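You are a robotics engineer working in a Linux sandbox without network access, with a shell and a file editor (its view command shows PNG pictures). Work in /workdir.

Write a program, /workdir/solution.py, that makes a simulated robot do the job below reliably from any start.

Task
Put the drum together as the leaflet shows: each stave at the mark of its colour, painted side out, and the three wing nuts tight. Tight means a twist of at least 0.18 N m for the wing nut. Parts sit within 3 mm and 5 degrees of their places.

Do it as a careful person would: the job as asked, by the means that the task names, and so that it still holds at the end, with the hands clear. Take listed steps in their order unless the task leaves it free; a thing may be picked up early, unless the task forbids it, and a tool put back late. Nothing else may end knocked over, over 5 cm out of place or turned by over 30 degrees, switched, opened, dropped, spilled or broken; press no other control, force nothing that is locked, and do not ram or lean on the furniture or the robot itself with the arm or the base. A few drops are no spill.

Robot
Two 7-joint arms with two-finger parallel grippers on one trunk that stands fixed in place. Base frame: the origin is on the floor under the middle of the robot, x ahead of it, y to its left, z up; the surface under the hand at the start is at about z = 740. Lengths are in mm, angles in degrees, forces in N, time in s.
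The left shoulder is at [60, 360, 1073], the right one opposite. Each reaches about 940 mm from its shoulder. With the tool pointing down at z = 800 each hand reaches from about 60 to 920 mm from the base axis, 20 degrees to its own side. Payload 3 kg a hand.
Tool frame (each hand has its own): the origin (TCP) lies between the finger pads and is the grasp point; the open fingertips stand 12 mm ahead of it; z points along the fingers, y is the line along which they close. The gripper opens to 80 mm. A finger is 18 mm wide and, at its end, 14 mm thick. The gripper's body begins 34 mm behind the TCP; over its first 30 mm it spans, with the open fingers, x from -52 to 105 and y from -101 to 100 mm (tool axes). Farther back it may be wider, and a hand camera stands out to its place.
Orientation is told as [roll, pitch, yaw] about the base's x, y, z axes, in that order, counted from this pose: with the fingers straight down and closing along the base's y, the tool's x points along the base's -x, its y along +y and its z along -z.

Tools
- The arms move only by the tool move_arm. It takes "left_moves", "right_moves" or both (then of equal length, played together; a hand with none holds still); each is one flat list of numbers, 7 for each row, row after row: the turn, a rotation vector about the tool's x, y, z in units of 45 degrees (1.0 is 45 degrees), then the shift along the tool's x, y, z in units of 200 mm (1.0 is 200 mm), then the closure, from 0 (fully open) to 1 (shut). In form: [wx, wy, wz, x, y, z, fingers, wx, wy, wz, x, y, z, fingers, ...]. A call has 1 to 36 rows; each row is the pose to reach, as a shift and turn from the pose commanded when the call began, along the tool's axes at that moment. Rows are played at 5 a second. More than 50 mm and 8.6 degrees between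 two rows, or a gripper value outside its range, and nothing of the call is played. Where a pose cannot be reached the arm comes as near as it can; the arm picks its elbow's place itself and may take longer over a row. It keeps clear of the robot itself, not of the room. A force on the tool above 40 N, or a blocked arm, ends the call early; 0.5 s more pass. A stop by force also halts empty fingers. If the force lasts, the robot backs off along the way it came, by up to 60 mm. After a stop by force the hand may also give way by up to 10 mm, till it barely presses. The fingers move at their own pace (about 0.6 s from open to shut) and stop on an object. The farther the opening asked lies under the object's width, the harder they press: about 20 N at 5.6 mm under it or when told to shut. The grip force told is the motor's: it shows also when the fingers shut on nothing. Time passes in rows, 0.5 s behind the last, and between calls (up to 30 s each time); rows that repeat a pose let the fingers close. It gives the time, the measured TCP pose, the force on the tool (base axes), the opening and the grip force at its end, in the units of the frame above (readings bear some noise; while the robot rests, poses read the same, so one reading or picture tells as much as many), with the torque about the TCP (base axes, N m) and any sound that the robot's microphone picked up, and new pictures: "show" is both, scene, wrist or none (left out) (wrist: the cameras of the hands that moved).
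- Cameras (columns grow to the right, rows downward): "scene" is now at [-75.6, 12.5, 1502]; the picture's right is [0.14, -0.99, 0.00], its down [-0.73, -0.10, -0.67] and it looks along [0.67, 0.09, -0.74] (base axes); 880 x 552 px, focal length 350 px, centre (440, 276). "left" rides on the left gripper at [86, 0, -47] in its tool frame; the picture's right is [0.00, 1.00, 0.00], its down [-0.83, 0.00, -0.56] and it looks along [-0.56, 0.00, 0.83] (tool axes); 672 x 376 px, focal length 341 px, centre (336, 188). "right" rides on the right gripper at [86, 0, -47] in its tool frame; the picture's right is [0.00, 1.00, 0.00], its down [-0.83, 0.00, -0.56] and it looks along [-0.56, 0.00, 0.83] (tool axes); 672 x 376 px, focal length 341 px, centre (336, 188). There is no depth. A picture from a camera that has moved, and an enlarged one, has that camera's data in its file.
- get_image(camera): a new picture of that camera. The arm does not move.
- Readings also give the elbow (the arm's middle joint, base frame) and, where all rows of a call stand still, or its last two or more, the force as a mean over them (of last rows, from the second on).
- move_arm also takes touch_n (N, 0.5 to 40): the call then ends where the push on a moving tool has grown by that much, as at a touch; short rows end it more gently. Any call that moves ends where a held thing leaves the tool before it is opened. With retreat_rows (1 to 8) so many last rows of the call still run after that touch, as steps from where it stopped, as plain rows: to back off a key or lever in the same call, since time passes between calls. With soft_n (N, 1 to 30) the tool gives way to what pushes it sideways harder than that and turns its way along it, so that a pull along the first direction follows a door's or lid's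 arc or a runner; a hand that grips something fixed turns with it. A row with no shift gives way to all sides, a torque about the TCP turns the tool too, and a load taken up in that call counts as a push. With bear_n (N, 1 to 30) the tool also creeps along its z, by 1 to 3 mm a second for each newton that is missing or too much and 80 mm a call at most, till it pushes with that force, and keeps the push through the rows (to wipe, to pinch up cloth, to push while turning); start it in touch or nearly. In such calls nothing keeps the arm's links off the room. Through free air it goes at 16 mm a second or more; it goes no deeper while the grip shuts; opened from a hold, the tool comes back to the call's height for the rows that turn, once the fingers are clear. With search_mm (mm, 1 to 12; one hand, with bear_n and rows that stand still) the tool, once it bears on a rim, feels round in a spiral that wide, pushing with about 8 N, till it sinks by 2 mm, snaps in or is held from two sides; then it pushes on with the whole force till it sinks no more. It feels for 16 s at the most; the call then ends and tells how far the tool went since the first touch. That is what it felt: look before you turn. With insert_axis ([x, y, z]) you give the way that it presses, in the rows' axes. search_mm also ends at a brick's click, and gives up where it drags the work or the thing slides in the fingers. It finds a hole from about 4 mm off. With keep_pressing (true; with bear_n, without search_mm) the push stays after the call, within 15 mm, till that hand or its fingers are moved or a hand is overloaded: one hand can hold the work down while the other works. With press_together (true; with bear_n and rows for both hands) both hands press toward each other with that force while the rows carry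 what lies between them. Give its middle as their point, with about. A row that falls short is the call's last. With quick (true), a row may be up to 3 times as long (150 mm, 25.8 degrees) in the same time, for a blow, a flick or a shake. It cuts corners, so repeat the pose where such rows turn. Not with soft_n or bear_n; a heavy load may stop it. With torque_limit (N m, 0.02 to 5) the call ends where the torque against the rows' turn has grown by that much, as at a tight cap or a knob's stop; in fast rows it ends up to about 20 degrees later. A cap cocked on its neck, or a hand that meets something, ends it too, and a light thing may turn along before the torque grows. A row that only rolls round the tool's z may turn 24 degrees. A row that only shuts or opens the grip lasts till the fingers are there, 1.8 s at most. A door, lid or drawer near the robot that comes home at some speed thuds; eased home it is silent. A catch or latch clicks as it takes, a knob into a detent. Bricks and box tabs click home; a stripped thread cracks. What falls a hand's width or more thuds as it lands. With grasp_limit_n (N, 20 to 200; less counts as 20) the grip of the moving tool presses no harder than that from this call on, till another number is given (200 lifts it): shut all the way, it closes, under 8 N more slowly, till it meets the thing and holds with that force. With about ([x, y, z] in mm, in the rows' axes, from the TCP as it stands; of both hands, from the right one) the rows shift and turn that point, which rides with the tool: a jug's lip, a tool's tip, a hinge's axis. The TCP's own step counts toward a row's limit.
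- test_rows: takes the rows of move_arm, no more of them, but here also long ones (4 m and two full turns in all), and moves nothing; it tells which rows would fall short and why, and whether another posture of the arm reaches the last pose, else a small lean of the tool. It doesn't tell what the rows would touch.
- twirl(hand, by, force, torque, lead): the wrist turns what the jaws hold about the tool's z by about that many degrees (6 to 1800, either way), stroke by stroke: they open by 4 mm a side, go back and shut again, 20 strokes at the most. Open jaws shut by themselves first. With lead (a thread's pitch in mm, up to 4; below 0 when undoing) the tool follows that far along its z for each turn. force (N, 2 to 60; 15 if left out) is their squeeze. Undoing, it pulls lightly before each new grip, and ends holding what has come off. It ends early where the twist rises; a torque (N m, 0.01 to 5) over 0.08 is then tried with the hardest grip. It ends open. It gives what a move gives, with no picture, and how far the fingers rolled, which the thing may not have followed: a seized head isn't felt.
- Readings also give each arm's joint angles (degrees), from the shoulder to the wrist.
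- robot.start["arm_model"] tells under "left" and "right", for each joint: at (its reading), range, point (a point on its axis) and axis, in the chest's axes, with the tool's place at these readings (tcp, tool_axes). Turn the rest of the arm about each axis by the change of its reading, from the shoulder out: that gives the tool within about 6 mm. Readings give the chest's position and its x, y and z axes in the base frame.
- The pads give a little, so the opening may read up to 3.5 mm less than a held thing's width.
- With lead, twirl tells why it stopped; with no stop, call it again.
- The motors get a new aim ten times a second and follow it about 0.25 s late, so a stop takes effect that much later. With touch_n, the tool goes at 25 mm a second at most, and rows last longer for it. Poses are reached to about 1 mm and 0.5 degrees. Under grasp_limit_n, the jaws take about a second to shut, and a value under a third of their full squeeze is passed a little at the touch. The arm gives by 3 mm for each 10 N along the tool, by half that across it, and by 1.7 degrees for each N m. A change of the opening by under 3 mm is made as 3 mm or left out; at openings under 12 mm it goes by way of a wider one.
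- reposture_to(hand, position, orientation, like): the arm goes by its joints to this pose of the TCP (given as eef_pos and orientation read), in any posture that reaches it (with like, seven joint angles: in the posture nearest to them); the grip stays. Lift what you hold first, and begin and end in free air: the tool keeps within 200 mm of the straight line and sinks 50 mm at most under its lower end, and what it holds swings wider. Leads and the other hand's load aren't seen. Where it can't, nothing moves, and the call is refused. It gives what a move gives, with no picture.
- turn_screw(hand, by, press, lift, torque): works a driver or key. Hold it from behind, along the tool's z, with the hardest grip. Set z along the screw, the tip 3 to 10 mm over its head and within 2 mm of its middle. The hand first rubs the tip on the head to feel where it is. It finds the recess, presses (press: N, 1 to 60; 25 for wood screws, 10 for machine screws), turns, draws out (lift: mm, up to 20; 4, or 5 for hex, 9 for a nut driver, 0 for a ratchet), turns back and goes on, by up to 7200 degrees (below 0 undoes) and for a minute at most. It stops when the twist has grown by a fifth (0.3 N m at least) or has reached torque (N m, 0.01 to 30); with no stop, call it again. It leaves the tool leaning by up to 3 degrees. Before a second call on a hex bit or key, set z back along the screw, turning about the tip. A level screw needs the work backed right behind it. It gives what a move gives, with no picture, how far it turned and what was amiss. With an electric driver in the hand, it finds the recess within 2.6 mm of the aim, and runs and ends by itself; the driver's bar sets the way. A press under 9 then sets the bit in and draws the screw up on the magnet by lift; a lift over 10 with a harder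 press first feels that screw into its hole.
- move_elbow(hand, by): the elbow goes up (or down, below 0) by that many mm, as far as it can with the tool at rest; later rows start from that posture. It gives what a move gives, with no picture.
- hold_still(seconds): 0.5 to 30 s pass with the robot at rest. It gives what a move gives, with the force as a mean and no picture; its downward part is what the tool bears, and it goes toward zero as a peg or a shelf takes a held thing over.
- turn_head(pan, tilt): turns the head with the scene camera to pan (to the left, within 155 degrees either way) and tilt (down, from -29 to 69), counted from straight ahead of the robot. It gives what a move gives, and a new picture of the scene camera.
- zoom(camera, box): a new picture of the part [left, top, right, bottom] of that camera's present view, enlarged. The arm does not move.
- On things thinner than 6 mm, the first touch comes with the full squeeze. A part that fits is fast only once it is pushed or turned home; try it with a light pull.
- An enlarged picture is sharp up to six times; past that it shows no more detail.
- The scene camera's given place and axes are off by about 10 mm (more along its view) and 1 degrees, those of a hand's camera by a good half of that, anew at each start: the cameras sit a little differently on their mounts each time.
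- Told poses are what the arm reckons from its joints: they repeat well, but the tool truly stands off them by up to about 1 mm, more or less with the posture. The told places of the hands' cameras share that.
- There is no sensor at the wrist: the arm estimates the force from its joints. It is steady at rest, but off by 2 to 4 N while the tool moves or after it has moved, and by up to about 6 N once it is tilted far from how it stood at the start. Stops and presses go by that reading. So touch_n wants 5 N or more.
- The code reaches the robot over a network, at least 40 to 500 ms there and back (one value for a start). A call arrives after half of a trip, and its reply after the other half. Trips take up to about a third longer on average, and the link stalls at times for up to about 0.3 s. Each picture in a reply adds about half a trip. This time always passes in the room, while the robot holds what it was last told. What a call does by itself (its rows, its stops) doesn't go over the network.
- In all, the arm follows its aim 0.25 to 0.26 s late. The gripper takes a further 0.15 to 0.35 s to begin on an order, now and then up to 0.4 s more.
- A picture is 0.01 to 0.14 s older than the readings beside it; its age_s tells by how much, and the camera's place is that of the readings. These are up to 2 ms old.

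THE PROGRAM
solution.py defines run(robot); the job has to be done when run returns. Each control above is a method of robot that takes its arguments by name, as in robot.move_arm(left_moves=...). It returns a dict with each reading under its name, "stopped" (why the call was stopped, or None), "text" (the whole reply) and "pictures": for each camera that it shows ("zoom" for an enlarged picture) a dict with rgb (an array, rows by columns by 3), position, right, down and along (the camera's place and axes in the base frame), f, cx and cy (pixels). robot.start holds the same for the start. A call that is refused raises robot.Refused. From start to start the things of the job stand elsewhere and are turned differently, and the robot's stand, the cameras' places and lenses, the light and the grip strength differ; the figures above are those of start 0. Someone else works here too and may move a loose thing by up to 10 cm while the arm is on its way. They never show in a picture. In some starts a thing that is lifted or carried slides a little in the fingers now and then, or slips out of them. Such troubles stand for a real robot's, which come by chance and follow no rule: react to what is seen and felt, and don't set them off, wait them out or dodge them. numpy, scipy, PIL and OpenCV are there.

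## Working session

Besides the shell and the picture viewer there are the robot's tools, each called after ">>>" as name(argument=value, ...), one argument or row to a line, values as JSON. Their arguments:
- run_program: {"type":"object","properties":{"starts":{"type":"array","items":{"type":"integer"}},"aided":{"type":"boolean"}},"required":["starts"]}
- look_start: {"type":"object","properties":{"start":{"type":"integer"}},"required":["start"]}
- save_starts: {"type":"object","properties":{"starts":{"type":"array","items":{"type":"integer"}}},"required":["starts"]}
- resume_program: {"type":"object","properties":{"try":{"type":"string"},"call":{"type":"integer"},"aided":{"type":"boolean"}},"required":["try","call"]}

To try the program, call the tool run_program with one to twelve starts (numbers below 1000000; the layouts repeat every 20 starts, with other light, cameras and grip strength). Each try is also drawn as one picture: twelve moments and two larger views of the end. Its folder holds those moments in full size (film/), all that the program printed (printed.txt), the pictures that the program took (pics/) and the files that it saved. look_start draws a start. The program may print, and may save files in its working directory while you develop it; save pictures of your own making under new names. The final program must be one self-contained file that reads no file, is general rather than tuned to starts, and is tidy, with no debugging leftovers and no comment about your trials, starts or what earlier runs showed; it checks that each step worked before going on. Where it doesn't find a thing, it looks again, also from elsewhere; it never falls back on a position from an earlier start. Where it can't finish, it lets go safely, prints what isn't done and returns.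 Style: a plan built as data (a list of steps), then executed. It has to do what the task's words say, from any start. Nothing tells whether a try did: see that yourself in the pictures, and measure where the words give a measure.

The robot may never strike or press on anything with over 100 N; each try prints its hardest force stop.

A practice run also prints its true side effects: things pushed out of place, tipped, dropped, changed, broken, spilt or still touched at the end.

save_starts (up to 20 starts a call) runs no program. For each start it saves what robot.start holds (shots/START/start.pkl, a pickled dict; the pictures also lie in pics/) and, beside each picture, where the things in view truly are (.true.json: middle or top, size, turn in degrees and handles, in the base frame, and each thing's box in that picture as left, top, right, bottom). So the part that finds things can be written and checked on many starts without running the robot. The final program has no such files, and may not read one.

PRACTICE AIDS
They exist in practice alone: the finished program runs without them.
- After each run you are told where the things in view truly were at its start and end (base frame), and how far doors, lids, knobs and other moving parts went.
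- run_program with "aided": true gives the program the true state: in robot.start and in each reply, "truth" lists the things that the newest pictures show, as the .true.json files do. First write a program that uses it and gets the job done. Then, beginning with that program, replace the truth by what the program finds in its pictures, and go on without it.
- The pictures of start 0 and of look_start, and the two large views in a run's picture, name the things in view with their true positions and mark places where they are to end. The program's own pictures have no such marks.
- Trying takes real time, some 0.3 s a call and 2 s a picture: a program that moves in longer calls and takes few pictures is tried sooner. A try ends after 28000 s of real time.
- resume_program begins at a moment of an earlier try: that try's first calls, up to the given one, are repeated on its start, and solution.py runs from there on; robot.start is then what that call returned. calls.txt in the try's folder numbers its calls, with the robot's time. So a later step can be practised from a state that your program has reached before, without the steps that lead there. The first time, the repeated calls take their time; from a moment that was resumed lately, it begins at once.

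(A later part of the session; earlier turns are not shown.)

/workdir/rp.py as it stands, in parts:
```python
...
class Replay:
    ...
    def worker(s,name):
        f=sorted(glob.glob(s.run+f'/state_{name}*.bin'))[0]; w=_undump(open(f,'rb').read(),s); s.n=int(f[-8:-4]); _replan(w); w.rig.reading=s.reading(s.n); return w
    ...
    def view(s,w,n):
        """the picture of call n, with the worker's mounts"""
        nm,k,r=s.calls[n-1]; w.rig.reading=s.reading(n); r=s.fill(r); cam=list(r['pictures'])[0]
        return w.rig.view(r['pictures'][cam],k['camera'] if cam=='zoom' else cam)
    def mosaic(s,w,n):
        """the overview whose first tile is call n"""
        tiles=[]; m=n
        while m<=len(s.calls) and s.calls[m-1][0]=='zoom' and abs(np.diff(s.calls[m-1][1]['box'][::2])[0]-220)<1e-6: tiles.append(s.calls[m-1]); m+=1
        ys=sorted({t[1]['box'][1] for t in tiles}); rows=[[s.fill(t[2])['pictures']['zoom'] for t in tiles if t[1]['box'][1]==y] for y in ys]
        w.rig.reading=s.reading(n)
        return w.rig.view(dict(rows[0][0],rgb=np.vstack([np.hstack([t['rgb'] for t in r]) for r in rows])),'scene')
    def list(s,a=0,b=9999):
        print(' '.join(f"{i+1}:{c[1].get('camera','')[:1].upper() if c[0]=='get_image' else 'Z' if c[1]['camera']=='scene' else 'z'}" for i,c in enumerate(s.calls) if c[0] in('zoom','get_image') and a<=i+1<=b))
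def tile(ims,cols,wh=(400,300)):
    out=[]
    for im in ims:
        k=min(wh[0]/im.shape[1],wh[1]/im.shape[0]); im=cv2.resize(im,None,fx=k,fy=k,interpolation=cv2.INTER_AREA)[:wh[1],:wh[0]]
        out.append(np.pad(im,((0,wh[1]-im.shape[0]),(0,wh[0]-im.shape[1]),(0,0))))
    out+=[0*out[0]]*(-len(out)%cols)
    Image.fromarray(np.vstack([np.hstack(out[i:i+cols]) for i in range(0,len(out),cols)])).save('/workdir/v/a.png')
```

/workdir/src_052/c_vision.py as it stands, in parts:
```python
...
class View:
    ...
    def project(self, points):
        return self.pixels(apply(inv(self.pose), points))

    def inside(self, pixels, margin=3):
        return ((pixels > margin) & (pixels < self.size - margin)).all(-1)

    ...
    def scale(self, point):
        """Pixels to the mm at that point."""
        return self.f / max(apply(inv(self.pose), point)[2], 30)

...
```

>>> run_program(
  starts=[140,141,142,143,144,145,146,147],
)

```text
start 140: the program ran to its end; ended at 1847 s after 988 calls; force stops 0; side effects: none; picture: runs/052_start140/film.png
truly, at the start (base frame, mm): drum base middle [644.0, 5.0, 840.0], turned -90.0 degrees; red stave middle [709.0, 332.0, 814.0], turned -89.0 degrees; white stave middle [757.0, 255.0, 814.0], turned -89.0 degrees; blue stave middle [805.0, 178.0, 814.0], turned -89.0 degrees; red stave middle [759.0, 177.0, 814.0], turned -89.0 degrees; white stave middle [801.0, 334.0, 814.0], turned -89.0 degrees; blue stave middle [711.0, 254.0, 814.0], turned -89.0 degrees; red stave middle [803.0, 256.0, 814.0], turned -89.0 degrees; white stave middle [713.0, 176.0, 814.0], turned -89.0 degrees; blue stave middle [755.0, 333.0, 814.0], turned -89.0 degrees; bearing ring middle [538.0, -213.0, 750.0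], turned -95.0 degrees; drum head middle [754.0, -229.0, 751.0], turned -95.0 degrees; tension hoop middle [544.0, 266.0, 748.0], turned -60.0 degrees; buffer middle [421.0, -178.0, 746.0], turned -21.0 degrees; buffer middle [482.0, 12.0, 746.0], turned -109.0 degrees; buffer middle [473.0, -97.0, 746.0], turned 31.0 degrees
truly, at the end (base frame, mm): drum base middle [636.0, 1.0, 840.0], turned -105.0 degrees; red stave middle [560.0, 21.0, 820.0], turned -106.0 degrees; white stave middle [564.0, -23.0, 820.0], turned -66.0 degrees; blue stave middle [596.0, -54.0, 820.0], turned -24.0 degrees; red stave middle [639.0, -57.0, 820.0], turned 15.0 degrees; blue stave middle [586.0, 57.0, 820.0], turned -145.0 degrees; red stave middle [668.0, 50.0, 820.0], turned 135.0 degrees; white stave middle [628.0, 69.0, 820.0], turned 175.0 degrees; blue stave middle [686.0, 10.0, 820.0], turned 95.0 degrees; bearing ring middle [623.0, 4.0, 889.0], turned -157.0 degrees; drum head middle [624.0, 4.0, 905.0], turned -80.0 degrees; tension hoop middle [636.0, 2.0, 911.0], turned -105.0 degrees; buffer middle [718.0, -20.0, 925.0], turned 21.0 degrees; buffer middle [553.0, -64.0, 925.0], turned 143.0 degrees; buffer middle [597.0, 101.0, 925.0], turned 109.0 degrees; wing nut middle [718.0, -21.0, 943.0], turned -24.0 degrees
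the red stave slipped from the fingers
The drum is put together.

start 141: the program ran to its end; ended at 2050 s after 1057 calls; force stops 0; side effects: none; picture: runs/052_start141/film.png
truly, at the start (base frame, mm): drum base middle [598.0, 55.0, 840.0], turned -90.0 degrees; red stave middle [635.0, 384.0, 814.0], turned -92.0 degrees; white stave middle [678.0, 305.0, 814.0], turned -92.0 degrees; blue stave middle [721.0, 225.0, 814.0], turned -92.0 degrees; red stave middle [675.0, 227.0, 814.0], turned -92.0 degrees; white stave middle [727.0, 381.0, 814.0], turned -92.0 degrees; blue stave middle [632.0, 306.0, 814.0], turned -92.0 degrees; red stave middle [724.0, 303.0, 814.0], turned -92.0 degrees; white stave middle [629.0, 228.0, 814.0], turned -92.0 degrees; blue stave middle [681.0, 383.0, 814.0], turned -92.0 degrees; bearing ring middle [477.0, -169.0, 750.0], turned 93.0 degrees; drum head middle [675.0, -150.0, 751.0], turned -90.0 degrees; tension hoop middle [483.0, 324.0, 748.0], turned -90.0 degrees; buffer middle [482.0, -291.0, 746.0], turned -161.0 degrees; buffer middle [401.0, -306.0, 746.0], turned -173.0 degrees; buffer middle [523.0, -333.0, 746.0], turned 19.0 degrees
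truly, at the end (base frame, mm): drum base middle [587.0, 50.0, 840.0], turned -114.0 degrees; white stave middle [513.0, 38.0, 820.0], turned -75.0 degrees; blue stave middle [547.0, 113.0, 820.0], turned -155.0 degrees; red stave middle [580.0, -8.0, 820.0], turned 6.0 degrees; blue stave middle [538.0, 3.0, 820.0], turned -35.0 degrees; red stave middle [516.0, 82.0, 820.0], turned -115.0 degrees; bearing ring middle [575.0, 55.0, 889.0], turned 25.0 degrees; drum head middle [574.0, 54.0, 905.0], turned -100.0 degrees; tension hoop middle [587.0, 50.0, 911.0], turned -115.0 degrees; buffer middle [494.0, -2.0, 924.0], turned -179.0 degrees; buffer middle [664.0, 15.0, 925.0], turned -137.0 degrees; buffer middle [565.0, 154.0, 925.0], turned 25.0 degrees; wing nut middle [565.0, 154.0, 943.0], turned 73.0 degrees; wing nut middle [665.0, 15.0, 943.0], turned -69.0 degrees; wing nut middle [494.0, -2.0, 942.0], turned -93.0 degrees; red lunch pot middle [446.0, 670.0, 767.0], turned -90.0 degrees
The drum is put together.

start 142: the program ran to its end; ended at 2250 s after 1123 calls; force stops 0; side effects: none; picture: runs/052_start142/film.png
truly, at the start (base frame, mm): drum base middle [644.0, 5.0, 840.0], turned -90.0 degrees; red stave middle [662.0, 340.0, 814.0], turned -88.0 degrees; white stave middle [710.0, 263.0, 814.0], turned -88.0 degrees; blue stave middle [759.0, 187.0, 814.0], turned -88.0 degrees; red stave middle [713.0, 185.0, 814.0], turned -88.0 degrees; white stave middle [754.0, 343.0, 814.0], turned -88.0 degrees; blue stave middle [664.0, 262.0, 814.0], turned -88.0 degrees; red stave middle [756.0, 265.0, 814.0], turned -88.0 degrees; white stave middle [667.0, 184.0, 814.0], turned -88.0 degrees; blue stave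 middle [708.0, 341.0, 814.0], turned -88.0 degrees; bearing ring middle [509.0, -199.0, 750.0], turned -92.0 degrees; drum head middle [725.0, -200.0, 751.0], turned -90.0 degrees; tension hoop middle [551.0, 268.0, 748.0], turned -65.0 degrees; buffer middle [689.0, -379.0, 746.0], turned -172.0 degrees; buffer middle [619.0, -331.0, 746.0], turned -56.0 degrees; buffer middle [459.0, 31.0, 746.0], turned 86.0 degrees
truly, at the end (base frame, mm): drum base middle [641.0, 11.0, 840.0], turned -115.0 degrees; white stave middle [567.0, 0.0, 820.0], turned -75.0 degrees; blue stave middle [593.0, -37.0, 820.0], turned -34.0 degrees; red stave middle [635.0, -48.0, 820.0], turned 6.0 degrees; blue stave middle [601.0, 74.0, 820.0], turned -154.0 degrees; red stave middle [570.0, 43.0, 820.0], turned -114.0 degrees; white stave middle [645.0, 79.0, 820.0], turned 165.0 degrees; bearing ring middle [630.0, 16.0, 889.0], turned -149.0 degrees; drum head middle [631.0, 17.0, 905.0], turned -101.0 degrees; tension hoop middle [642.0, 12.0, 911.0], turned -115.0 degrees; buffer middle [620.0, 116.0, 925.0], turned -144.0 degrees; buffer middle [548.0, -40.0, 925.0], turned -49.0 degrees; buffer middle [719.0, -24.0, 925.0], turned 58.0 degrees; wing nut middle [620.0, 115.0, 943.0], turned -70.0 degrees; wing nut middle [719.0, -25.0, 943.0], turned -17.0 degrees; wing nut middle [548.0, -41.0, 943.0], turned 96.0 degrees
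the hoop slipped from the fingers
the nut slipped from the fingers
the nut slipped from the fingers
The drum is put together.

start 143: the program ran to its end; ended at 1996 s after 791 calls; force stops 0; side effects: none; picture: runs/052_start143/film.png
truly, at the start (base frame, mm): drum base middle [644.0, 5.0, 840.0], turned -90.0 degrees; red stave middle [672.0, 350.0, 814.0], turned -100.0 degrees; white stave middle [703.0, 265.0, 814.0], turned -100.0 degrees; blue stave middle [735.0, 180.0, 814.0], turned -100.0 degrees; red stave middle [690.0, 188.0, 814.0], turned -100.0 degrees; white stave middle [762.0, 334.0, 814.0], turned -100.0 degrees; blue stave middle [658.0, 273.0, 814.0], turned -100.0 degrees; red stave middle [749.0, 257.0, 814.0], turned -100.0 degrees; white stave middle [645.0, 196.0, 814.0], turned -100.0 degrees; blue stave middle [717.0, 342.0, 814.0], turned -100.0 degrees; bearing ring middle [536.0, -220.0, 750.0], turned -179.0 degrees; drum head middle [725.0, -200.0, 751.0], turned -90.0 degrees; tension hoop middle [544.0, 267.0, 748.0], turned -60.0 degrees; buffer middle [461.0, -354.0, 746.0], turned -69.0 degrees; buffer middle [419.0, -261.0, 746.0], turned -5.0 degrees; buffer middle [853.0, -296.0, 746.0], turned 162.0 degrees
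truly, at the end (base frame, mm): drum base middle [644.0, 5.0, 840.0], turned -90.0 degrees; red stave middle [662.0, 61.0, 820.0], turned 150.0 degrees; white stave middle [580.0, -36.0, 820.0], turned -50.0 degrees; blue stave middle [619.0, -58.0, 820.0], turned -10.0 degrees; red stave middle [663.0, -51.0, 820.0], turned 30.0 degrees; white stave middle [691.0, -17.0, 820.0], turned 70.0 degrees; blue stave middle [581.0, 47.0, 820.0], turned -129.0 degrees; red stave middle [565.0, 5.0, 820.0], turned -90.0 degrees; white stave middle [619.0, 69.0, 820.0], turned -171.0 degrees; blue stave middle [691.0, 27.0, 820.0], turned 110.0 degrees; bearing ring middle [450.0, -199.0, 757.0], turned 178.0 degrees; drum head middle [725.0, -200.0, 751.0], turned -90.0 degrees; tension hoop middle [544.0, 267.0, 748.0], turned -60.0 degrees; buffer middle [461.0, -354.0, 746.0], turned -69.0 degrees; buffer middle [419.0, -261.0, 746.0], turned -5.0 degrees; buffer middle [853.0, -296.0, 746.0], turned 162.0 degrees
the white stave slipped from the fingers
the ring slipped from the fingers
the buffer is not where it was
the buffer is not where it was
the ring is not to be found
the ring is not to be found
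the ring is not to be found
Not done: ring, head, hoop, buffer, buffer, buffer, nut, nut, nut, running down of the nuts, tightening of the nuts

start 144: the program ran to its end; ended at 1798 s after 1007 calls; force stops 0; side effects: none; picture: runs/052_start144/film.png
truly, at the start (base frame, mm): drum base middle [576.0, 108.0, 840.0], turned 4.0 degrees; red stave middle [658.0, 425.0, 814.0], turned -86.0 degrees; white stave middle [709.0, 350.0, 814.0], turned -86.0 degrees; blue stave middle [761.0, 276.0, 814.0], turned -86.0 degrees; red stave middle [715.0, 272.0, 814.0], turned -86.0 degrees; white stave middle [750.0, 431.0, 814.0], turned -86.0 degrees; blue stave middle [664.0, 347.0, 814.0], turned -86.0 degrees; red stave middle [755.0, 353.0, 814.0], turned -86.0 degrees; white stave middle [669.0, 269.0, 814.0], turned -86.0 degrees; blue stave middle [704.0, 428.0, 814.0], turned -86.0 degrees; bearing ring middle [513.0, -131.0, 750.0], turned -82.0 degrees; drum head middle [709.0, -111.0, 751.0], turned -93.0 degrees; tension hoop middle [508.0, 364.0, 748.0], turned 5.0 degrees; buffer middle [483.0, -259.0, 746.0], turned -51.0 degrees; buffer middle [527.0, -274.0, 746.0], turned -11.0 degrees; buffer middle [597.0, -264.0, 746.0], turned 176.0 degrees
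truly, at the end (base frame, mm): drum base middle [578.0, 95.0, 840.0], turned -16.0 degrees; red stave middle [530.0, 128.0, 820.0], turned -136.0 degrees; blue stave middle [570.0, 146.0, 820.0], turned -176.0 degrees; white stave middle [613.0, 133.0, 820.0], turned 144.0 degrees; blue stave middle [521.0, 46.0, 820.0], turned -56.0 degrees; red stave middle [557.0, 19.0, 820.0], turned -16.0 degrees; white stave middle [511.0, 89.0, 820.0], turned -96.0 degrees; bearing ring middle [574.0, 81.0, 889.0], turned -98.0 degrees; drum head middle [572.0, 81.0, 905.0], turned -125.0 degrees; tension hoop middle [577.0, 94.0, 911.0], turned -16.0 degrees; buffer middle [643.0, 10.0, 925.0], turned -69.0 degrees; buffer middle [478.0, 58.0, 925.0], turned 78.0 degrees; buffer middle [602.0, 177.0, 925.0], turned -164.0 degrees; wing nut middle [602.0, 177.0, 943.0], turned -70.0 degrees; wing nut middle [643.0, 10.0, 943.0], turned -92.0 degrees; wing nut middle [479.0, 58.0, 943.0], turned 89.0 degrees
something is in the way of the fingers at the hoop
something is in the way of the fingers at the hoop
The drum is put together.

start 145: the program ran to its end; ended at 2569 s after 1238 calls; force stops 0; side effects: none; picture: runs/052_start145/film.png
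truly, at the start (base frame, mm): drum base middle [644.0, 5.0, 840.0], turned -90.0 degrees; red stave middle [714.0, 356.0, 814.0], turned -87.0 degrees; white stave middle [764.0, 281.0, 814.0], turned -87.0 degrees; blue stave middle [815.0, 205.0, 814.0], turned -87.0 degrees; red stave middle [769.0, 203.0, 814.0], turned -87.0 degrees; white stave middle [806.0, 361.0, 814.0], turned -87.0 degrees; blue stave middle [718.0, 278.0, 814.0], turned -87.0 degrees; red stave middle [810.0, 283.0, 814.0], turned -87.0 degrees; white stave middle [723.0, 200.0, 814.0], turned -87.0 degrees; blue stave middle [760.0, 359.0, 814.0], turned -87.0 degrees; bearing ring middle [525.0, -210.0, 750.0], turned -90.0 degrees; drum head middle [712.0, -200.0, 751.0], turned 1.0 degrees; tension hoop middle [544.0, 267.0, 748.0], turned -60.0 degrees; buffer middle [506.0, -331.0, 746.0], turned 77.0 degrees; buffer middle [583.0, -321.0, 746.0], turned -165.0 degrees; buffer middle [571.0, -361.0, 746.0], turned -162.0 degrees
truly, at the end (base frame, mm): drum base middle [645.0, 5.0, 840.0], turned -115.0 degrees; white stave middle [571.0, -6.0, 820.0], turned -74.0 degrees; blue stave middle [597.0, -42.0, 820.0], turned -34.0 degrees; red stave middle [575.0, 38.0, 820.0], turned -115.0 degrees; blue stave middle [606.0, 69.0, 820.0], turned -154.0 degrees; red stave middle [639.0, -53.0, 820.0], turned 6.0 degrees; white stave middle [650.0, 73.0, 820.0], turned 164.0 degrees; bearing ring middle [632.0, 11.0, 889.0], turned -160.0 degrees; drum head middle [634.0, 11.0, 905.0], turned -24.0 degrees; tension hoop middle [645.0, 6.0, 911.0], turned -115.0 degrees; buffer middle [723.0, -30.0, 925.0], turned 36.0 degrees; buffer middle [552.0, -46.0, 925.0], turned -22.0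 degrees; buffer middle [624.0, 110.0, 925.0], turned -77.0 degrees; wing nut middle [723.0, -31.0, 943.0], turned -83.0 degrees; wing nut middle [624.0, 109.0, 943.0], turned 109.0 degrees; wing nut middle [552.0, -47.0, 943.0], turned -85.0 degrees
the white stave slipped from the fingers
the blue stave slipped from the fingers
the buffer slipped from the fingers
move_arm was refused: row 5 steps farther than a row can; nothing moved
the nut slipped from the fingers
The drum is put together.

start 146: the program ran to its end; ended at 1153 s after 599 calls; force stops 0; side effects: none; picture: runs/052_start146/film.png
truly, at the start (base frame, mm): drum base middle [594.0, 155.0, 840.0], turned -90.0 degrees; red stave middle [630.0, 484.0, 814.0], turned -99.0 degrees; white stave middle [663.0, 400.0, 814.0], turned -99.0 degrees; blue stave middle [695.0, 316.0, 814.0], turned -99.0 degrees; red stave middle [650.0, 323.0, 814.0], turned -99.0 degrees; white stave middle [721.0, 470.0, 814.0], turned -99.0 degrees; blue stave middle [617.0, 407.0, 814.0], turned -99.0 degrees; red stave middle [708.0, 393.0, 814.0], turned -99.0 degrees; white stave middle [605.0, 331.0, 814.0], turned -99.0 degrees; blue stave middle [675.0, 477.0, 814.0], turned -99.0 degrees; bearing ring middle [481.0, -42.0, 750.0], turned -91.0 degrees; drum head middle [675.0, -50.0, 751.0], turned -90.0 degrees; tension hoop middle [494.0, 416.0, 748.0], turned -60.0 degrees; buffer middle [368.0, -99.0, 746.0], turned -19.0 degrees; buffer middle [529.0, -175.0, 746.0], turned -11.0 degrees; buffer middle [485.0, -177.0, 746.0], turned 71.0 degrees
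truly, at the end (base frame, mm): drum base middle [594.0, 155.0, 840.0], turned -90.0 degrees; white stave middle [531.0, 114.0, 820.0], turned -51.0 degrees; blue stave middle [569.0, 92.0, 820.0], turned -10.0 degrees; blue stave middle [530.0, 196.0, 820.0], turned -130.0 degrees; red stave middle [516.0, 155.0, 820.0], turned -91.0 degrees; bearing ring middle [580.0, 156.0, 889.0], turned -17.0 degrees; drum head middle [580.0, 155.0, 905.0], turned -157.0 degrees; tension hoop middle [551.0, 329.0, 762.0], turned -14.0 degrees; buffer middle [368.0, -99.0, 746.0], turned -19.0 degrees; buffer middle [529.0, -175.0, 746.0], turned -11.0 degrees; buffer middle [485.0, -177.0, 746.0], turned 71.0 degrees; wing nut middle [594.0, -174.0, 752.0], turned -84.0 degrees; wing nut middle [649.0, -202.0, 748.0], turned -92.0 degrees; wing nut middle [743.0, -195.0, 748.0], turned -78.0 degrees; carrier lid middle [520.0, 618.0, 754.0], turned -90.0 degrees; red lunch pot middle [446.0, 770.0, 767.0], turned -90.0 degrees
the blue stave does not sit right
the blue stave slipped from the fingers
the head does not sit right
the hoop slipped from the fingers
the head does not sit right
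the hoop is not to be found
the hoop is not to be found
the hoop is not to be found
Not done: hoop, buffer, buffer, buffer, nut, nut, nut, running down of the nuts, tightening of the nuts

start 147: the program ran to its end; ended at 1746 s after 987 calls; force stops 0; side effects: none; picture: runs/052_start147/film.png
truly, at the start (base frame, mm): drum base middle [634.0, 9.0, 840.0], turned -88.0 degrees; red stave middle [688.0, 351.0, 814.0], turned -84.0 degrees; white stave middle [742.0, 279.0, 814.0], turned -84.0 degrees; blue stave middle [797.0, 206.0, 814.0], turned -84.0 degrees; red stave middle [751.0, 201.0, 814.0], turned -84.0 degrees; white stave middle [779.0, 361.0, 814.0], turned -84.0 degrees; blue stave middle [696.0, 273.0, 814.0], turned -84.0 degrees; red stave middle [788.0, 284.0, 814.0], turned -84.0 degrees; white stave middle [705.0, 196.0, 814.0], turned -84.0 degrees; blue stave middle [733.0, 356.0, 814.0], turned -84.0 degrees; bearing ring middle [528.0, -200.0, 750.0], turned 174.0 degrees; drum head middle [723.0, -208.0, 751.0], turned -91.0 degrees; tension hoop middle [537.0, 289.0, 748.0], turned -93.0 degrees; buffer middle [702.0, -336.0, 746.0], turned 180.0 degrees; buffer middle [762.0, -326.0, 746.0], turned 159.0 degrees; buffer middle [455.0, -342.0, 746.0], turned -172.0 degrees
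truly, at the end (base frame, mm): drum base middle [625.0, 14.0, 840.0], turned -110.0 degrees; white stave middle [552.0, -4.0, 820.0], turned -70.0 degrees; blue stave middle [580.0, -37.0, 820.0], turned -29.0 degrees; red stave middle [552.0, 41.0, 820.0], turned -110.0 degrees; blue stave middle [580.0, 75.0, 820.0], turned -149.0 degrees; white stave middle [623.0, 83.0, 820.0], turned 170.0 degrees; bearing ring middle [613.0, 19.0, 889.0], turned 108.0 degrees; drum head middle [614.0, 18.0, 905.0], turned -64.0 degrees; tension hoop middle [625.0, 15.0, 911.0], turned -110.0 degrees; buffer middle [537.0, -44.0, 925.0], turned -177.0 degrees; buffer middle [595.0, 117.0, 925.0], turned -108.0 degrees; buffer middle [705.0, -14.0, 925.0], turned 98.0 degrees; wing nut middle [594.0, 116.0, 943.0], turned 85.0 degrees; wing nut middle [705.0, -15.0, 943.0], turned -87.0 degrees; wing nut middle [536.0, -45.0, 943.0], turned 101.0 degrees; red lunch pot middle [496.0, 620.0, 767.0], turned -90.0 degrees
the hoop slipped from the fingers
The drum is put together.
```

```bash
cd /workdir && for s in 140 142 143 145 146 147; do echo "--- $s"; grep -B3 "slipped from" runs/052_start$s/log.txt | grep "^  #" | awk 'NR%3==0 || 1' | tail -n 100 | grep -i "left the\|w [0-2]\.[0-9] " | cut -c1-330; done; ls runs/052_start143 runs/052_start143/film | head -40 | tr '\n' ' '
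```

```text
--- 140
  # 33 l 23  t 72.8 [710.1, 331.4, 908.4] [0.3, 11.9, 91.7] F [0.7, 1.2, -0.4] M [-0.05, 0.05, 0.03] w 0.0 30.0 ['stopped in row 1 (left hand): the held thing left the tool; the commanded pose is now the measured one']
--- 142
  # 316 l 5 {'touch_n': 14} t 642.3 [463.4, 231.5, 783.2] [-0.2, -0.2, -68.2] F [-0.7, 1.4, -0.4] M [-0.28, 0.0, 0.0] w 0.0 22.4 ['stopped in row 5 (left hand): the held thing left the tool; the commanded pose is now the measured one']
  # 576 l 26  t 1155.8 [465.8, -200.7, 986.3] [-0.2, 0.1, -77.4] F [-1.4, 0.0, -0.7] M [-0.25, -0.25, 0.01] w 10.5 0.1 ['heard: thud', 'stopped in row 8 (left hand): the held thing left the tool; the commanded pose is now the measured one']
  # 597 r 36 {'touch_n': 10} t 1212.0 [514.4, -151.8, 784.0] [0.3, -0.1, 103.5] F [-1.1, -0.6, -0.6] M [0.13, 0.08, -0.12] w 0.0 21.1 ['stopped in row 1 (right hand): the held thing left the tool; the commanded pose is now the measured one']
--- 143
  # 155 l 26  t 287.5 [761.0, 325.1, 1074.6] [0.1, -0.1, 74.9] F [0.6, 0.0, 0.0] M [-0.04, 0.04, -0.01] w 0.0 23.0 ['heard: thud', 'stopped in row 7 (left hand): the held thing left the tool; the commanded pose is now the measured one']
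  # 374 r 17  t 847.5 [470.3, -204.8, 951.7] [-0.2, -0.1, 75.9] F [3.2, 2.7, -1.8] M [-0.19, 0.33, -0.02] w 0.0 22.6 ['stopped in row 6 (right hand): the held thing left the tool; the commanded pose is now the measured one']
--- 145
  # 110 l 18  t 225.8 [721.5, 201.0, 1003.6] [-0.6, -0.3, -86.9] F [0.3, 0.7, 0.1] M [-0.05, 0.18, -0.05] w 0.0 23.9 ['stopped in row 4 (left hand): the held thing left the tool; the commanded pose is now the measured one']
  # 223 l 27  t 498.8 [759.1, 365.0, 991.0] [-1.3, -1.0, 88.6] F [0.8, 0.5, 0.5] M [-0.06, 0.08, 0.01] w 0.0 25.4 ['stopped in row 4 (left hand): the held thing left the tool; the commanded pose is now the measured one']
  # 493 r 23  t 1182.8 [581.1, -126.5, 979.6] [0.1, 0.1, 63.1] F [-2.6, -0.2, 0.2] M [-0.03, -0.27, -0.21] w 0.0 24.9 ['heard: thud', 'stopped in row 14 (right hand): the held thing left the tool; the commanded pose is now the measured one']
  # 693 l 5 {'touch_n': 14} t 1595.9 [496.4, -224.3, 774.8] [0.0, -8.8, -163.0] F [0.4, 0.3, -0.1] M [-0.05, 0.22, -0.03] w 27.7 0.1 ['stopped in row 5 (left hand): the held thing left the tool; the commanded pose is now the measured one']
--- 146
  # 233 l 5 {'touch_n': 14} t 407.7 [694.1, 315.1, 899.5] [-0.2, 11.5, -99.5] F [0.6, 0.7, -0.9] M [0.02, 0.2, -0.03] w 0.0 20.6 ['stopped in row 5 (left hand): the held thing left the tool; the commanded pose is now the measured one']
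  # 347 l 17  t 623.9 [470.2, 220.0, 992.1] [-0.1, 0.3, -80.7] F [-1.3, -0.4, 0.0] M [0.16, -0.05, -0.07] w 0.0 21.5 ['stopped in row 13 (left hand): the held thing left the tool; the commanded pose is now the measured one']
--- 147
  # 340 l 20  t 629.6 [441.4, 294.3, 874.9] [0.2, 0.0, -93.5] F [-0.9, -2.5, -2.3] M [0.33, 0.15, -0.17] w 0.0 30.5 ['stopped in row 4 (left hand): the held thing left the tool; the commanded pose is now the measured one']
runs/052_start143: calls.pkl calls.txt film film.png log.txt pics printed.txt solution.py state_00_0026.bin state_01_0046.bin state_02_0068.bin state_03_0090.bin state_04_0125.bin state_05_0148.bin state_05_0190.bin state_06_0261.bin state_07_0286.bin state_08_0332.bin state_09_0366.bin state_09_0434.bin state_09_0542.bin state_09_0669.bin state_09_0746.bin state_09_0790.bin state_99_0155.bin state_99_0194.bin state_99_0374.bin state_99_0445.bin state_99_0495.bin state_99_0548.bin state_99_0669.bin state_99_0746.bin  runs/052_start143/film: 00_0s.png 01_62s.png 02_112s.png 03_156s.png 04_250s.png 
```

View /workdir/runs/052_start143/film.png

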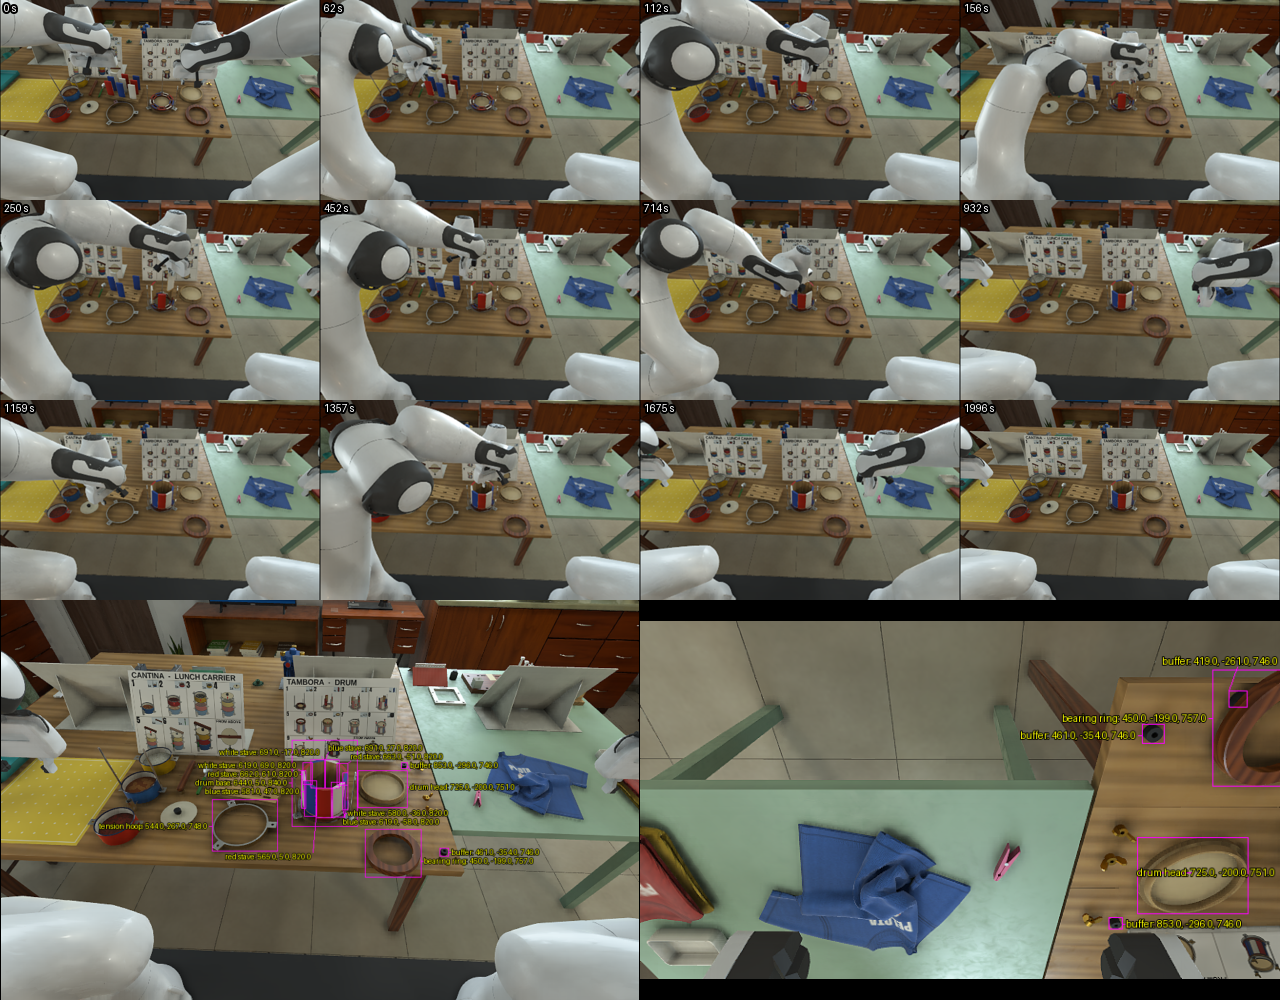

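```bash
cd /workdir && for d in runs/04[0-7]_start* runs/052_start*; do echo -n "$(basename $d | sed 's/_start/:/'):$(grep -c '^== step' $d/log.txt)/$(grep -c 'left the tool' $d/log.txt) "; done; echo; for d in runs/047_start137 runs/052_start145; do grep -A14 "== step 1 " $d/log.txt | cut -c1-190 | head -16; done
```

```text
040:23:2/0 041:100:1/0 041:101:1/0 041:102:1/0 041:103:1/0 041:104:1/0 041:105:1/0 041:106:1/0 041:107:1/0 041:108:1/0 041:109:1/0 042:110:1/0 042:111:1/0 042:112:1/0 042:113:1/0 042:114:1/0 042:115:1/0 042:116:1/0 042:117:1/0 042:118:1/0 042:119:1/0 043:121:22/0 043:125:24/0 043:126:20/0 043:131:18/1 043:135:25/0 043:136:21/0 044:121:6/0 045:121:2/0 046:135:2/0 047:125:24/0 047:136:14/0 047:137:20/0 047:138:20/0 052:140:21/1 052:141:20/0 052:142:23/3 052:143:16/2 052:144:22/0 052:145:25/4 052:146:18/2 052:147:21/1 
== step 1 red stave call 51 t 98.6
  first_move red stave [731. 243. 879.   0.   0. 104.] 1.74 left grasp [  0.   0.  -4. -19.   0. 179.] seat  (0.3s)
  # 52 l 9  t 101.9 [733.5, 235.4, 912.4] [-0.3, 12.1, -75.6] F [4.9, -1.1, 3.1] M [-0.11, 0.38, 0.06] w 26.1 0.2 
  spot red stave 0.66 at [730.8  242.38 879.18] moved [-0.57 -0.45 -0.06] [-0.05 -0.1  -0.23] (0.1s)
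  # 54 l 2  t 103.3 [731.6, 237.7, 900.8] [-0.2, 12.1, -76.1] F [2.9, -0.2, 1.9] M [0.0, 0.22, 0.11] w 26.1 0.0 
  # 55 l 7 {'touch_n': 7.0} t 105.4 [731.3, 242.2, 874.5] [-0.3, 11.6, -76.1] F [4.7, -0.3, 3.2] M [-0.05, 0.39, 0.21] w 26.1 0.0 
  # 56 l 2  t 106.9 [731.4, 242.1, 874.6] [-0.2, 11.6, -76.1] F [4.6, -0.5, 3.2] M [-0.03, 0.38, 0.21] w 10.1 37.0 
  # 57 l 5 {'touch_n': 10} t 108.5 [730.9, 241.9, 898.7] [-0.3, 11.6, -76.1] F [3.1, -1.4, 2.4] M [0.04, 0.07, 0.14] w 10.1 37.0 
  # 58 l 17  t 112.8 [508.9, 55.0, 1033.3] [0.2, 11.9, -90.1] F [3.5, -2.9, 2.4] M [0.04, 0.26, 0.2] w 10.1 37.3 
  track_base [579.73  53.3  739.63   0.04   0.06  -0.15] sup [0.73, 0.69] scene off [ 0.18 -0.86 -0.11  0.01  0.02  0.  ] (0.2s)
  track_held 0.69 [0.74, 0.35] moved [ 0.24  0.52 -0.46 -0.07 -0.15 -0.89] (0.4s)
  # 61 l 2  t 115.0 [509.4, 52.0, 1027.5] [-0.5, 11.8, -91.3] F [3.5, -0.3, 0.6] M [0.02, 0.41, 0.11] w 10.1 37.3 
  # 62 l 26 {'touch_n': 7.0} t 120.8 [509.2, 52.6, 901.9] [-0.5, 11.8, -91.3] F [2.1, -0.6, 1.5] M [-0.12, 0.14, 0.26] w 10.1 37.0 
  track_base [579.49  53.73 739.3   -0.     0.    -0.11] sup [0.73, 0.78] scene off [-0.19 -0.42 -0.24  0.03  0.    0.06] (0.2s)
  # 65 l 3  t 122.9 [515.4, 53.3, 895.7] [0.0, 11.8, -90.7] F [3.2, 0.3, 1.6] M [-0.22, 0.28, -0.05] w 10.1 37.4 
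== step 1 red stave call 62 t 133.6
  first_move red stave [768. 205. 880.   0.   0.  93.] 1.78 left grasp [  0.   0.  -4. -19.   0. 179.] seat  (0.4s)
  # 63 l 11  t 137.6 [767.9, 197.2, 911.8] [-0.1, 12.1, -86.3] F [0.7, 0.3, 0.9] M [0.07, 0.12, 0.15] w 26.3 0.0 
  spot red stave 0.77 at [768.12 203.42 879.42] moved [-0.2 -1.2 -0.2] [-0.04  0.01 -0.12] (0.1s)
  # 65 l 2  t 139.5 [768.4, 197.9, 901.5] [0.0, 12.1, -86.7] F [0.6, 0.8, 0.7] M [-0.22, 0.0, 0.07] w 26.3 0.1 
  # 66 l 7 {'touch_n': 7.0} t 141.7 [768.2, 203.8, 875.2] [-0.1, 11.8, -87.1] F [1.0, 0.0, 0.8] M [0.02, 0.09, 0.21] w 26.3 0.1 
  # 67 l 2  t 143.3 [768.1, 203.8, 875.4] [-0.1, 11.8, -87.1] F [0.8, 0.0, 1.0] M [0.02, 0.11, 0.22] w 10.3 32.8 
  # 68 l 5 {'touch_n': 14} t 145.1 [768.4, 203.8, 899.4] [-0.1, 11.8, -87.1] F [1.9, 0.0, -0.6] M [0.08, 0.15, -0.15] w 10.3 33.3 
  # 69 l 17  t 149.4 [560.9, 6.3, 1035.9] [-0.1, 12.0, -89.9] F [0.9, 0.4, -2.0] M [0.08, 0.09, 0.15] w 10.3 33.2 
  track_base [629.54   6.99 739.22   0.16   0.11   0.23] sup [0.73, 0.7] scene off [-0.83  0.14 -0.35  0.08  0.05 -0.04] (0.3s)
  track_held 0.73 [0.72, 0.54] moved [ 0.5  -0.04 -0.26 -0.08  0.12 -0.46] (0.4s)
  # 72 l 2  t 152.2 [560.0, 6.4, 1027.9] [-0.1, 11.5, -90.4] F [1.2, -0.4, -0.3] M [0.03, 0.17, 0.12] w 10.3 33.0 
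  # 73 l 26 {'touch_n': 7.0} t 158.2 [559.6, 6.6, 902.3] [-0.2, 12.1, -90.9] F [0.1, 0.3, 0.6] M [-0.13, 0.1, 0.26] w 10.3 32.7 
  track_base [629.64   6.53 739.02   0.03   0.02   0.22] sup [0.72, 0.77] scene off [-1.02 -0.2  -0.3  -0.   -0.01 -0.06] (0.2s)
  # 76 l 3  t 160.8 [565.8, 5.9, 895.5] [-0.2, 12.1, -90.4] F [0.9, 0.4, 0.1] M [0.0, 0.03, 0.11] w 10.3 32.2 
```

View /workdir/runs/052_start146/film.png

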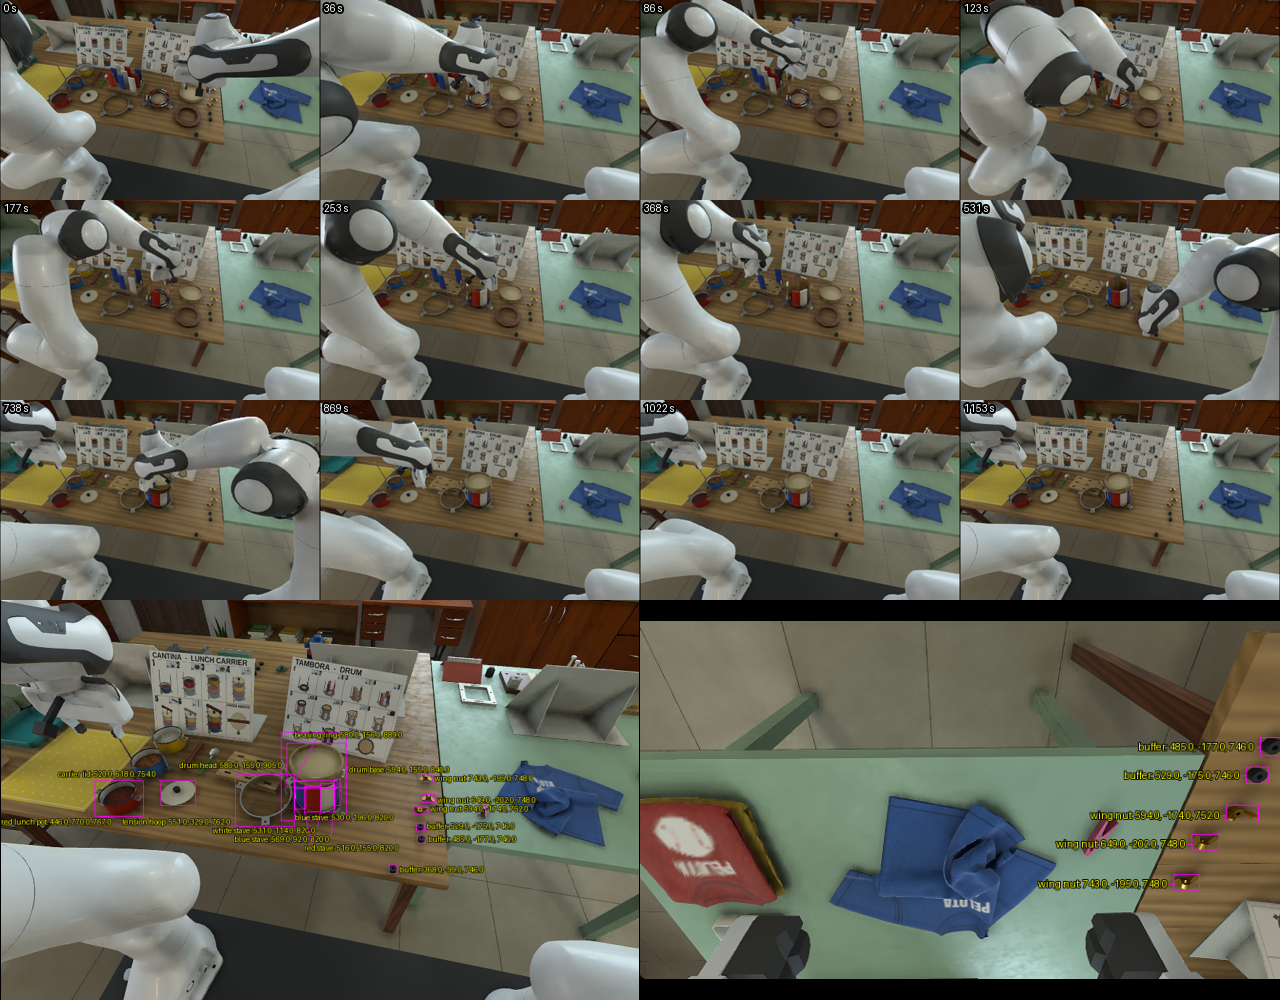

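```bash
cd /workdir && sed -n 140,345p src/c_vision.py | grep -v '^$' | sed -n 1,175p
```

```text
    def colour(self, points, others=()):
        """The middling colour at those of the points that are in sight, or None."""
        pixels = self.project(points)
        pixels = pixels[self.inside(pixels) & ~self.hidden(points, others)]
        return np.median(self.read(self.rgb, pixels[None])[0], 0) if len(pixels) > 2 else None
def doubled(along):
    """The doubled angle of the normal to a way in the picture, as a unit vector."""
    u, v = np.moveaxis(unit(along), -1, 0)
    return np.stack([v * v - u * u, -2 * u * v], -1)
def facing(edges, smooth, eyes):
    """Which edge samples can show from each eye, all in the shape's own frame."""
    first, second = (eyes @ edges[:, k].T > (edges[:, 0] * edges[:, k]).sum(1) for k in (2, 3))
    return np.where(smooth, first != second, first | second)
def tint(rgb):
    """Log ratios of red and of blue to green."""
    logs = np.log(np.asarray(rgb, np.float32) + 4)
    return logs[..., [0, 2]] - logs[..., 1:2]
PAINTS = {"red": (1.15, -0.2), "blue": (-0.35, 0.58), "white": (0.0, -0.06), "wood": (0.22, -0.42)}
def paint_map(rgb):
    """For each colour, the number of the paint that it is most like."""
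    return np.linalg.norm(tint(rgb)[..., None, :] - np.array(list(PAINTS.values()), np.float32), axis=-1).argmin(-1)
def paint_of(rgb):
    return None if rgb is None else list(PAINTS)[paint_map(rgb)]
def scores(view, body, frames, blur, edges=None, most=160):
    """For each pose of the body, how well its edges lie on the picture's, from -1 to 1.
    Without edges, those are taken that face the camera in each pose.
    """
    world = view.carrier(body) @ frames
    free = edges is None
    if free:
        edges = body.shape.edges[~body.shape.smooth]
    edges = edges[np.random.default_rng(0).permutation(len(edges))[:most]].astype(np.float32)
    out = np.zeros(len(frames))
    if len(edges) < 6 or not len(frames):
        return out
    field = view.field(blur * view.scale(apply(world[len(world) // 2], edges[:, 0].mean(0))))
    for start in range(0, len(frames), 2000):
        local = (inv(view.pose) @ world[start:start + 2000]).astype(np.float32)
        points = local[:, :3, :3] @ edges[:, 0].T + local[:, :3, 3:]
        ways = local[:, :3, :3] @ edges[:, 1].T
        du, dv = (ways[:, k] * points[:, 2] - points[:, k] * ways[:, 2] for k in (0, 1))
        pixels = view.pixels(points.transpose(0, 2, 1))
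        seen = facing(edges, False, at(inv(local))) if free else np.ones(du.shape, bool)
        use = seen & view.inside(pixels) & (points[:, 2] > 20)
        near = view.read(field, pixels)
        agree = (near[..., 0] * (dv * dv - du * du) - near[..., 1] * 2 * du * dv) / (du * du + dv * dv + 1e-6)
        out[start:start + 2000] = (agree * use).sum(1) / np.maximum(use.sum(1), 0.5 * seen.sum(1) + 1)
    return out
def peaks(frames, values, count, apart, points):
    """The best poses, leaving out those that carry the points to within apart of a better one."""
    spots = frames[:, :3, :3] @ np.transpose(points) + frames[:, :3, 3:]
    values, out = values.copy(), []
    while len(out) < count and values.max(initial=0) > 0:
        best = int(values.argmax())
        out.append(frames[best])
        values[np.linalg.norm(spots - spots[best], axis=1).max(1) < apart] = 0
    return out
def support(views, body, others):
    """How much of what should show of the body does show, up to 1; 0 where too little is in sight."""
    total = count = 0
    for view in views:
        edges = view.showing(body, others)
        total += len(edges) * scores(view, body, body.pose[None], 0.45, edges, 600)[0]
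        count += len(edges)
    return total / max(count, 30)
def edge_candidates(view, body, edges, reach):
    """For each sample: its pixel, its normal, and the offsets and weights of the picture's edges along that."""
    frame = inv(view.pose) @ view.carrier(body) @ body.pose
    local = apply(frame, edges[:, 0])
    pixels = view.pixels(local)
    along = unit(view.pixels(local + 0.05 * edges[:, 1] @ frame[:3, :3].T) - pixels)
    across = along[:, ::-1] * [1, -1]
    reach = np.clip(reach * view.f / local[:, 2], 2, 30)
    steps = span(reach.max() + 3, 0.5)
    spots = pixels[:, None] + steps[:, None] * across[:, None]
    profile = sum(view.read(view.image, spots + k * along[:, None]) for k in (-2, -1, 0, 1, 2)) / 5
    slope = np.linalg.norm(ndimage.gaussian_filter1d(profile, 1.4, axis=1, order=1, mode="nearest"), axis=2)
    before, here, after = slope[:, :-2], slope[:, 1:-1], slope[:, 2:]
    strength = here * ((here > before) & (here >= after) & (abs(steps[1:-1]) <= reach[:, None]))
    offset = steps[1:-1] + 0.25 * (before - after) / np.minimum(before - 2 * here + after, -1e-6)
    best = np.argsort(-strength, 1)[:, :4]
    strength, offset = np.take_along_axis(strength, best, 1), np.take_along_axis(offset, best, 1)
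    if view.explained is not None:
        spots = np.clip(pixels[:, None] + np.clip(offset, -99, 99)[..., None] * across[:, None], 0, view.size - 1).astype(int)
        strength *= (view.explained[spots[..., 1], spots[..., 0]] * doubled(along)[:, None]).sum(2) < 60
    return pixels, across, offset, strength ** 2 / (strength ** 2 + 3.0 ** 2), reach
def fit(views, bodies, free, others=(), reaches=(3, 1.5, 0.8)):
    """Moves bodies and cameras till the bodies' edges lie on the pictures' edges.
    free maps each body or mount that may move to (pivot, spread): a frame in which it shifts and
    turns, and how far it is likely to along and about those axes. With no bodies, the fingers are fitted.
    """
    things = list(free)
    first = [t.pose for t in things]
    spread = np.maximum(np.concatenate([free[t][1] for t in things]), 1e-4)
    state, others = np.zeros(len(spread)), list(dict.fromkeys(list(others) + list(bodies)))
    for reach in reaches:
        found = []
        for view in views:
            for body in bodies or view.fingers:
                edges = view.showing(body, others)
                if len(edges):
                    found.append((view, body, edges[:, 0], *edge_candidates(view, body, edges, reach)))
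        for narrow in 0.5, 0.4, 0.3, 0.25:
            normal, pull = np.diag(spread ** -2.0), -state / spread ** 2
            for view, body, points, pixels, across, offset, weight, width in found:
                world = apply(view.carrier(body) @ body.pose, points)
                local = apply(inv(view.pose), world)
                miss = offset - ((view.pixels(local) - pixels) * across).sum(1)[:, None]
                sigma = np.maximum(narrow * width, 0.6)
                share = weight * np.exp(-0.5 * (miss / sigma[:, None]) ** 2)
                share /= share.sum(1, keepdims=True) + 0.15
                slope = np.column_stack([across, -(across * local[:, :2]).sum(1) / local[:, 2]]) * view.f / local[:, 2:]
                slope = slope @ view.pose[:3, :3].T
                rows = np.zeros((len(points), len(state)))
                for thing, carrier, sign in (body, view.carrier(body), 1), (view.mount, view.told, -1):
                    if thing in free:
                        k = 6 * things.index(thing)
                        pivot = carrier @ free[thing][0]
                        lever = np.cross(world - apply(pivot, state[k:k + 3]), slope) * np.pi / 180
                        rows[:, k:k + 6] = sign * np.hstack([slope @ pivot[:3, :3], lever @ pivot[:3, :3]])
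                trust = 1 / (1.5 + 0.1 * sigma ** 2)
                normal += rows.T @ (rows * (share.sum(1) * trust)[:, None])
                pull += rows.T @ ((share * miss).sum(1) * trust)
            state += np.linalg.solve(normal, pull)
            for k, thing in enumerate(things):
                thing.pose = varied(first[k], free[thing][0], state[6 * k:6 * k + 6])
def resting(shape, axes, floor):
    """The pose over the origin in which the shape, turned like this, touches the floor."""
    middle = axes @ shape.cloud.mean(0)
    return pose([-middle[0], -middle[1], floor - (shape.cloud @ axes[2]).min()], axes)
def spread_out(rests, places, yaws):
    """Each of the poses in rests, turned about the upright by each yaw and moved to each place."""
    turned = (spin(Z, np.asarray(yaws, float))[:, None] @ np.reshape(rests, (1, -1, 4, 4))).reshape(-1, 4, 4)
    return (pose(np.column_stack([places[:, :2], np.zeros(len(places))]))[:, None] @ turned).reshape(-1, 4, 4)
def middle_of(body, frame=None):
    return apply(body.pose if frame is None else frame, body.shape.cloud.mean(0))
def landmarks(body):
    """Points that tell the body's poses apart, but for turns that leave it the same."""
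    middle, size = body.shape.cloud.mean(0), np.ptp(body.shape.cloud, axis=0)
    ways = np.diag(size) / 2
    return middle + (ways[2:] * size[0] / size[2] if body.kind in ROUND else ways) * np.array([[[1]], [[-1]]])
def displacement(body, frame):
    """How far the body is from that pose, at the worst of its landmarks."""
    return float(np.linalg.norm(apply(body.pose, landmarks(body)) - apply(frame, landmarks(body)), axis=-1).max())
def sharpen(views, body, spread, others, reaches=(3, 1.5, 0.8)):
    """Fits one body about its middle and tells how well it then shows."""
    fit(views, [body], {body: (pose(middle_of(body)), spread)}, others, reaches)
    return support(views, body, others)
def hunt(views, body, frames, step, turns, spread, others, count=4, nearby=False):
    """Tries the poses, which lie a step apart, refines the best and returns (support, pose), best first.
    With nearby, the poses are so near the body's present one that the same edges show.
    """
    corners = body.shape.cloud.mean(0) + np.diag(np.ptp(body.shape.cloud, axis=0)) / 2
    corners = corners if len(turns) > 1 else corners[2:]
    around = grid(span(step, step / 3), span(step, step / 3), 0, 0, 0, turns)
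    edges = [view.showing(body, others) if nearby else None for view in views]
    found, before = [], body.pose
    coarse = sum(scores(v, body, frames, 0.55 * step, e) for v, e in zip(views, edges))
    for frame in peaks(frames, coarse, count, 2.5 * step, corners):
        near = varied(frame, pose(middle_of(body, frame)), around)
        body.pose = near[sum(scores(v, body, near, step / 4, e, 300) for v, e in zip(views, edges)).argmax()]
        found.append((sharpen(views, body, spread, others, (step / 2, step / 4, 0.8)), body.pose))
    body.pose = before
    return sorted(found, key=lambda f: -f[0])
```

```bash
cd /workdir && cat > t53.py <<'EOF'
from rp import *
ims=[]
for run,st,c in (('052_start143','99_0374',[450,-199,757]),('052_start146','99_0347',[551,329,762])):
    R=Replay(run); w=R.worker(st); n=R.n; R.list(n,n+75)
    zs=[i+1 for i,x in enumerate(R.calls) if x[0] in('get_image',) and i+1>n]
    vs=[R.view(w,z) for z in zs[:40]]
    vs=sorted([v for v in vs if v.inside(v.project(np.array(c)),70)],key=lambda v:-v.scale(np.array(c)))[:2]
    z0=[i+1 for i,x in enumerate(R.calls) if x[0]=='zoom' and i+1>n][0]
    for v in [R.mosaic(w,z0)]+vs:
        p=v.project(np.array(c)); r=int(125*v.scale(np.array(c))); x,y=p.astype(int); ims.append(v.rgb[max(y-r,0):y+r,max(x-r,0):x+r])
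    ims+= [ims[-1]*0]*(-len(ims)%3)
tile(ims,3,(380,340))
EOF
python t53.py
```

```text
376:Z 377:Z 378:Z 379:Z 380:Z 381:Z 383:L 385:L 388:R 389:z 391:R 392:z 394:R 395:z 397:R 399:R 402:R 403:z 405:R 406:z 408:R 409:z 411:R 413:R 415:R 417:R 420:L 422:L 424:L 426:L 428:L 430:L 432:L 434:L 440:R 447:Z 448:Z 449:Z
349:Z 350:Z 351:Z 352:Z 353:Z 354:Z 355:Z 356:Z 357:Z 359:L 361:L 363:L 365:L 367:L 369:L 371:L 373:L 375:L 377:L 380:R 382:R 384:R 386:R 388:R 394:R 401:R 407:R 408:Z 411:R 412:Z 421:R
```

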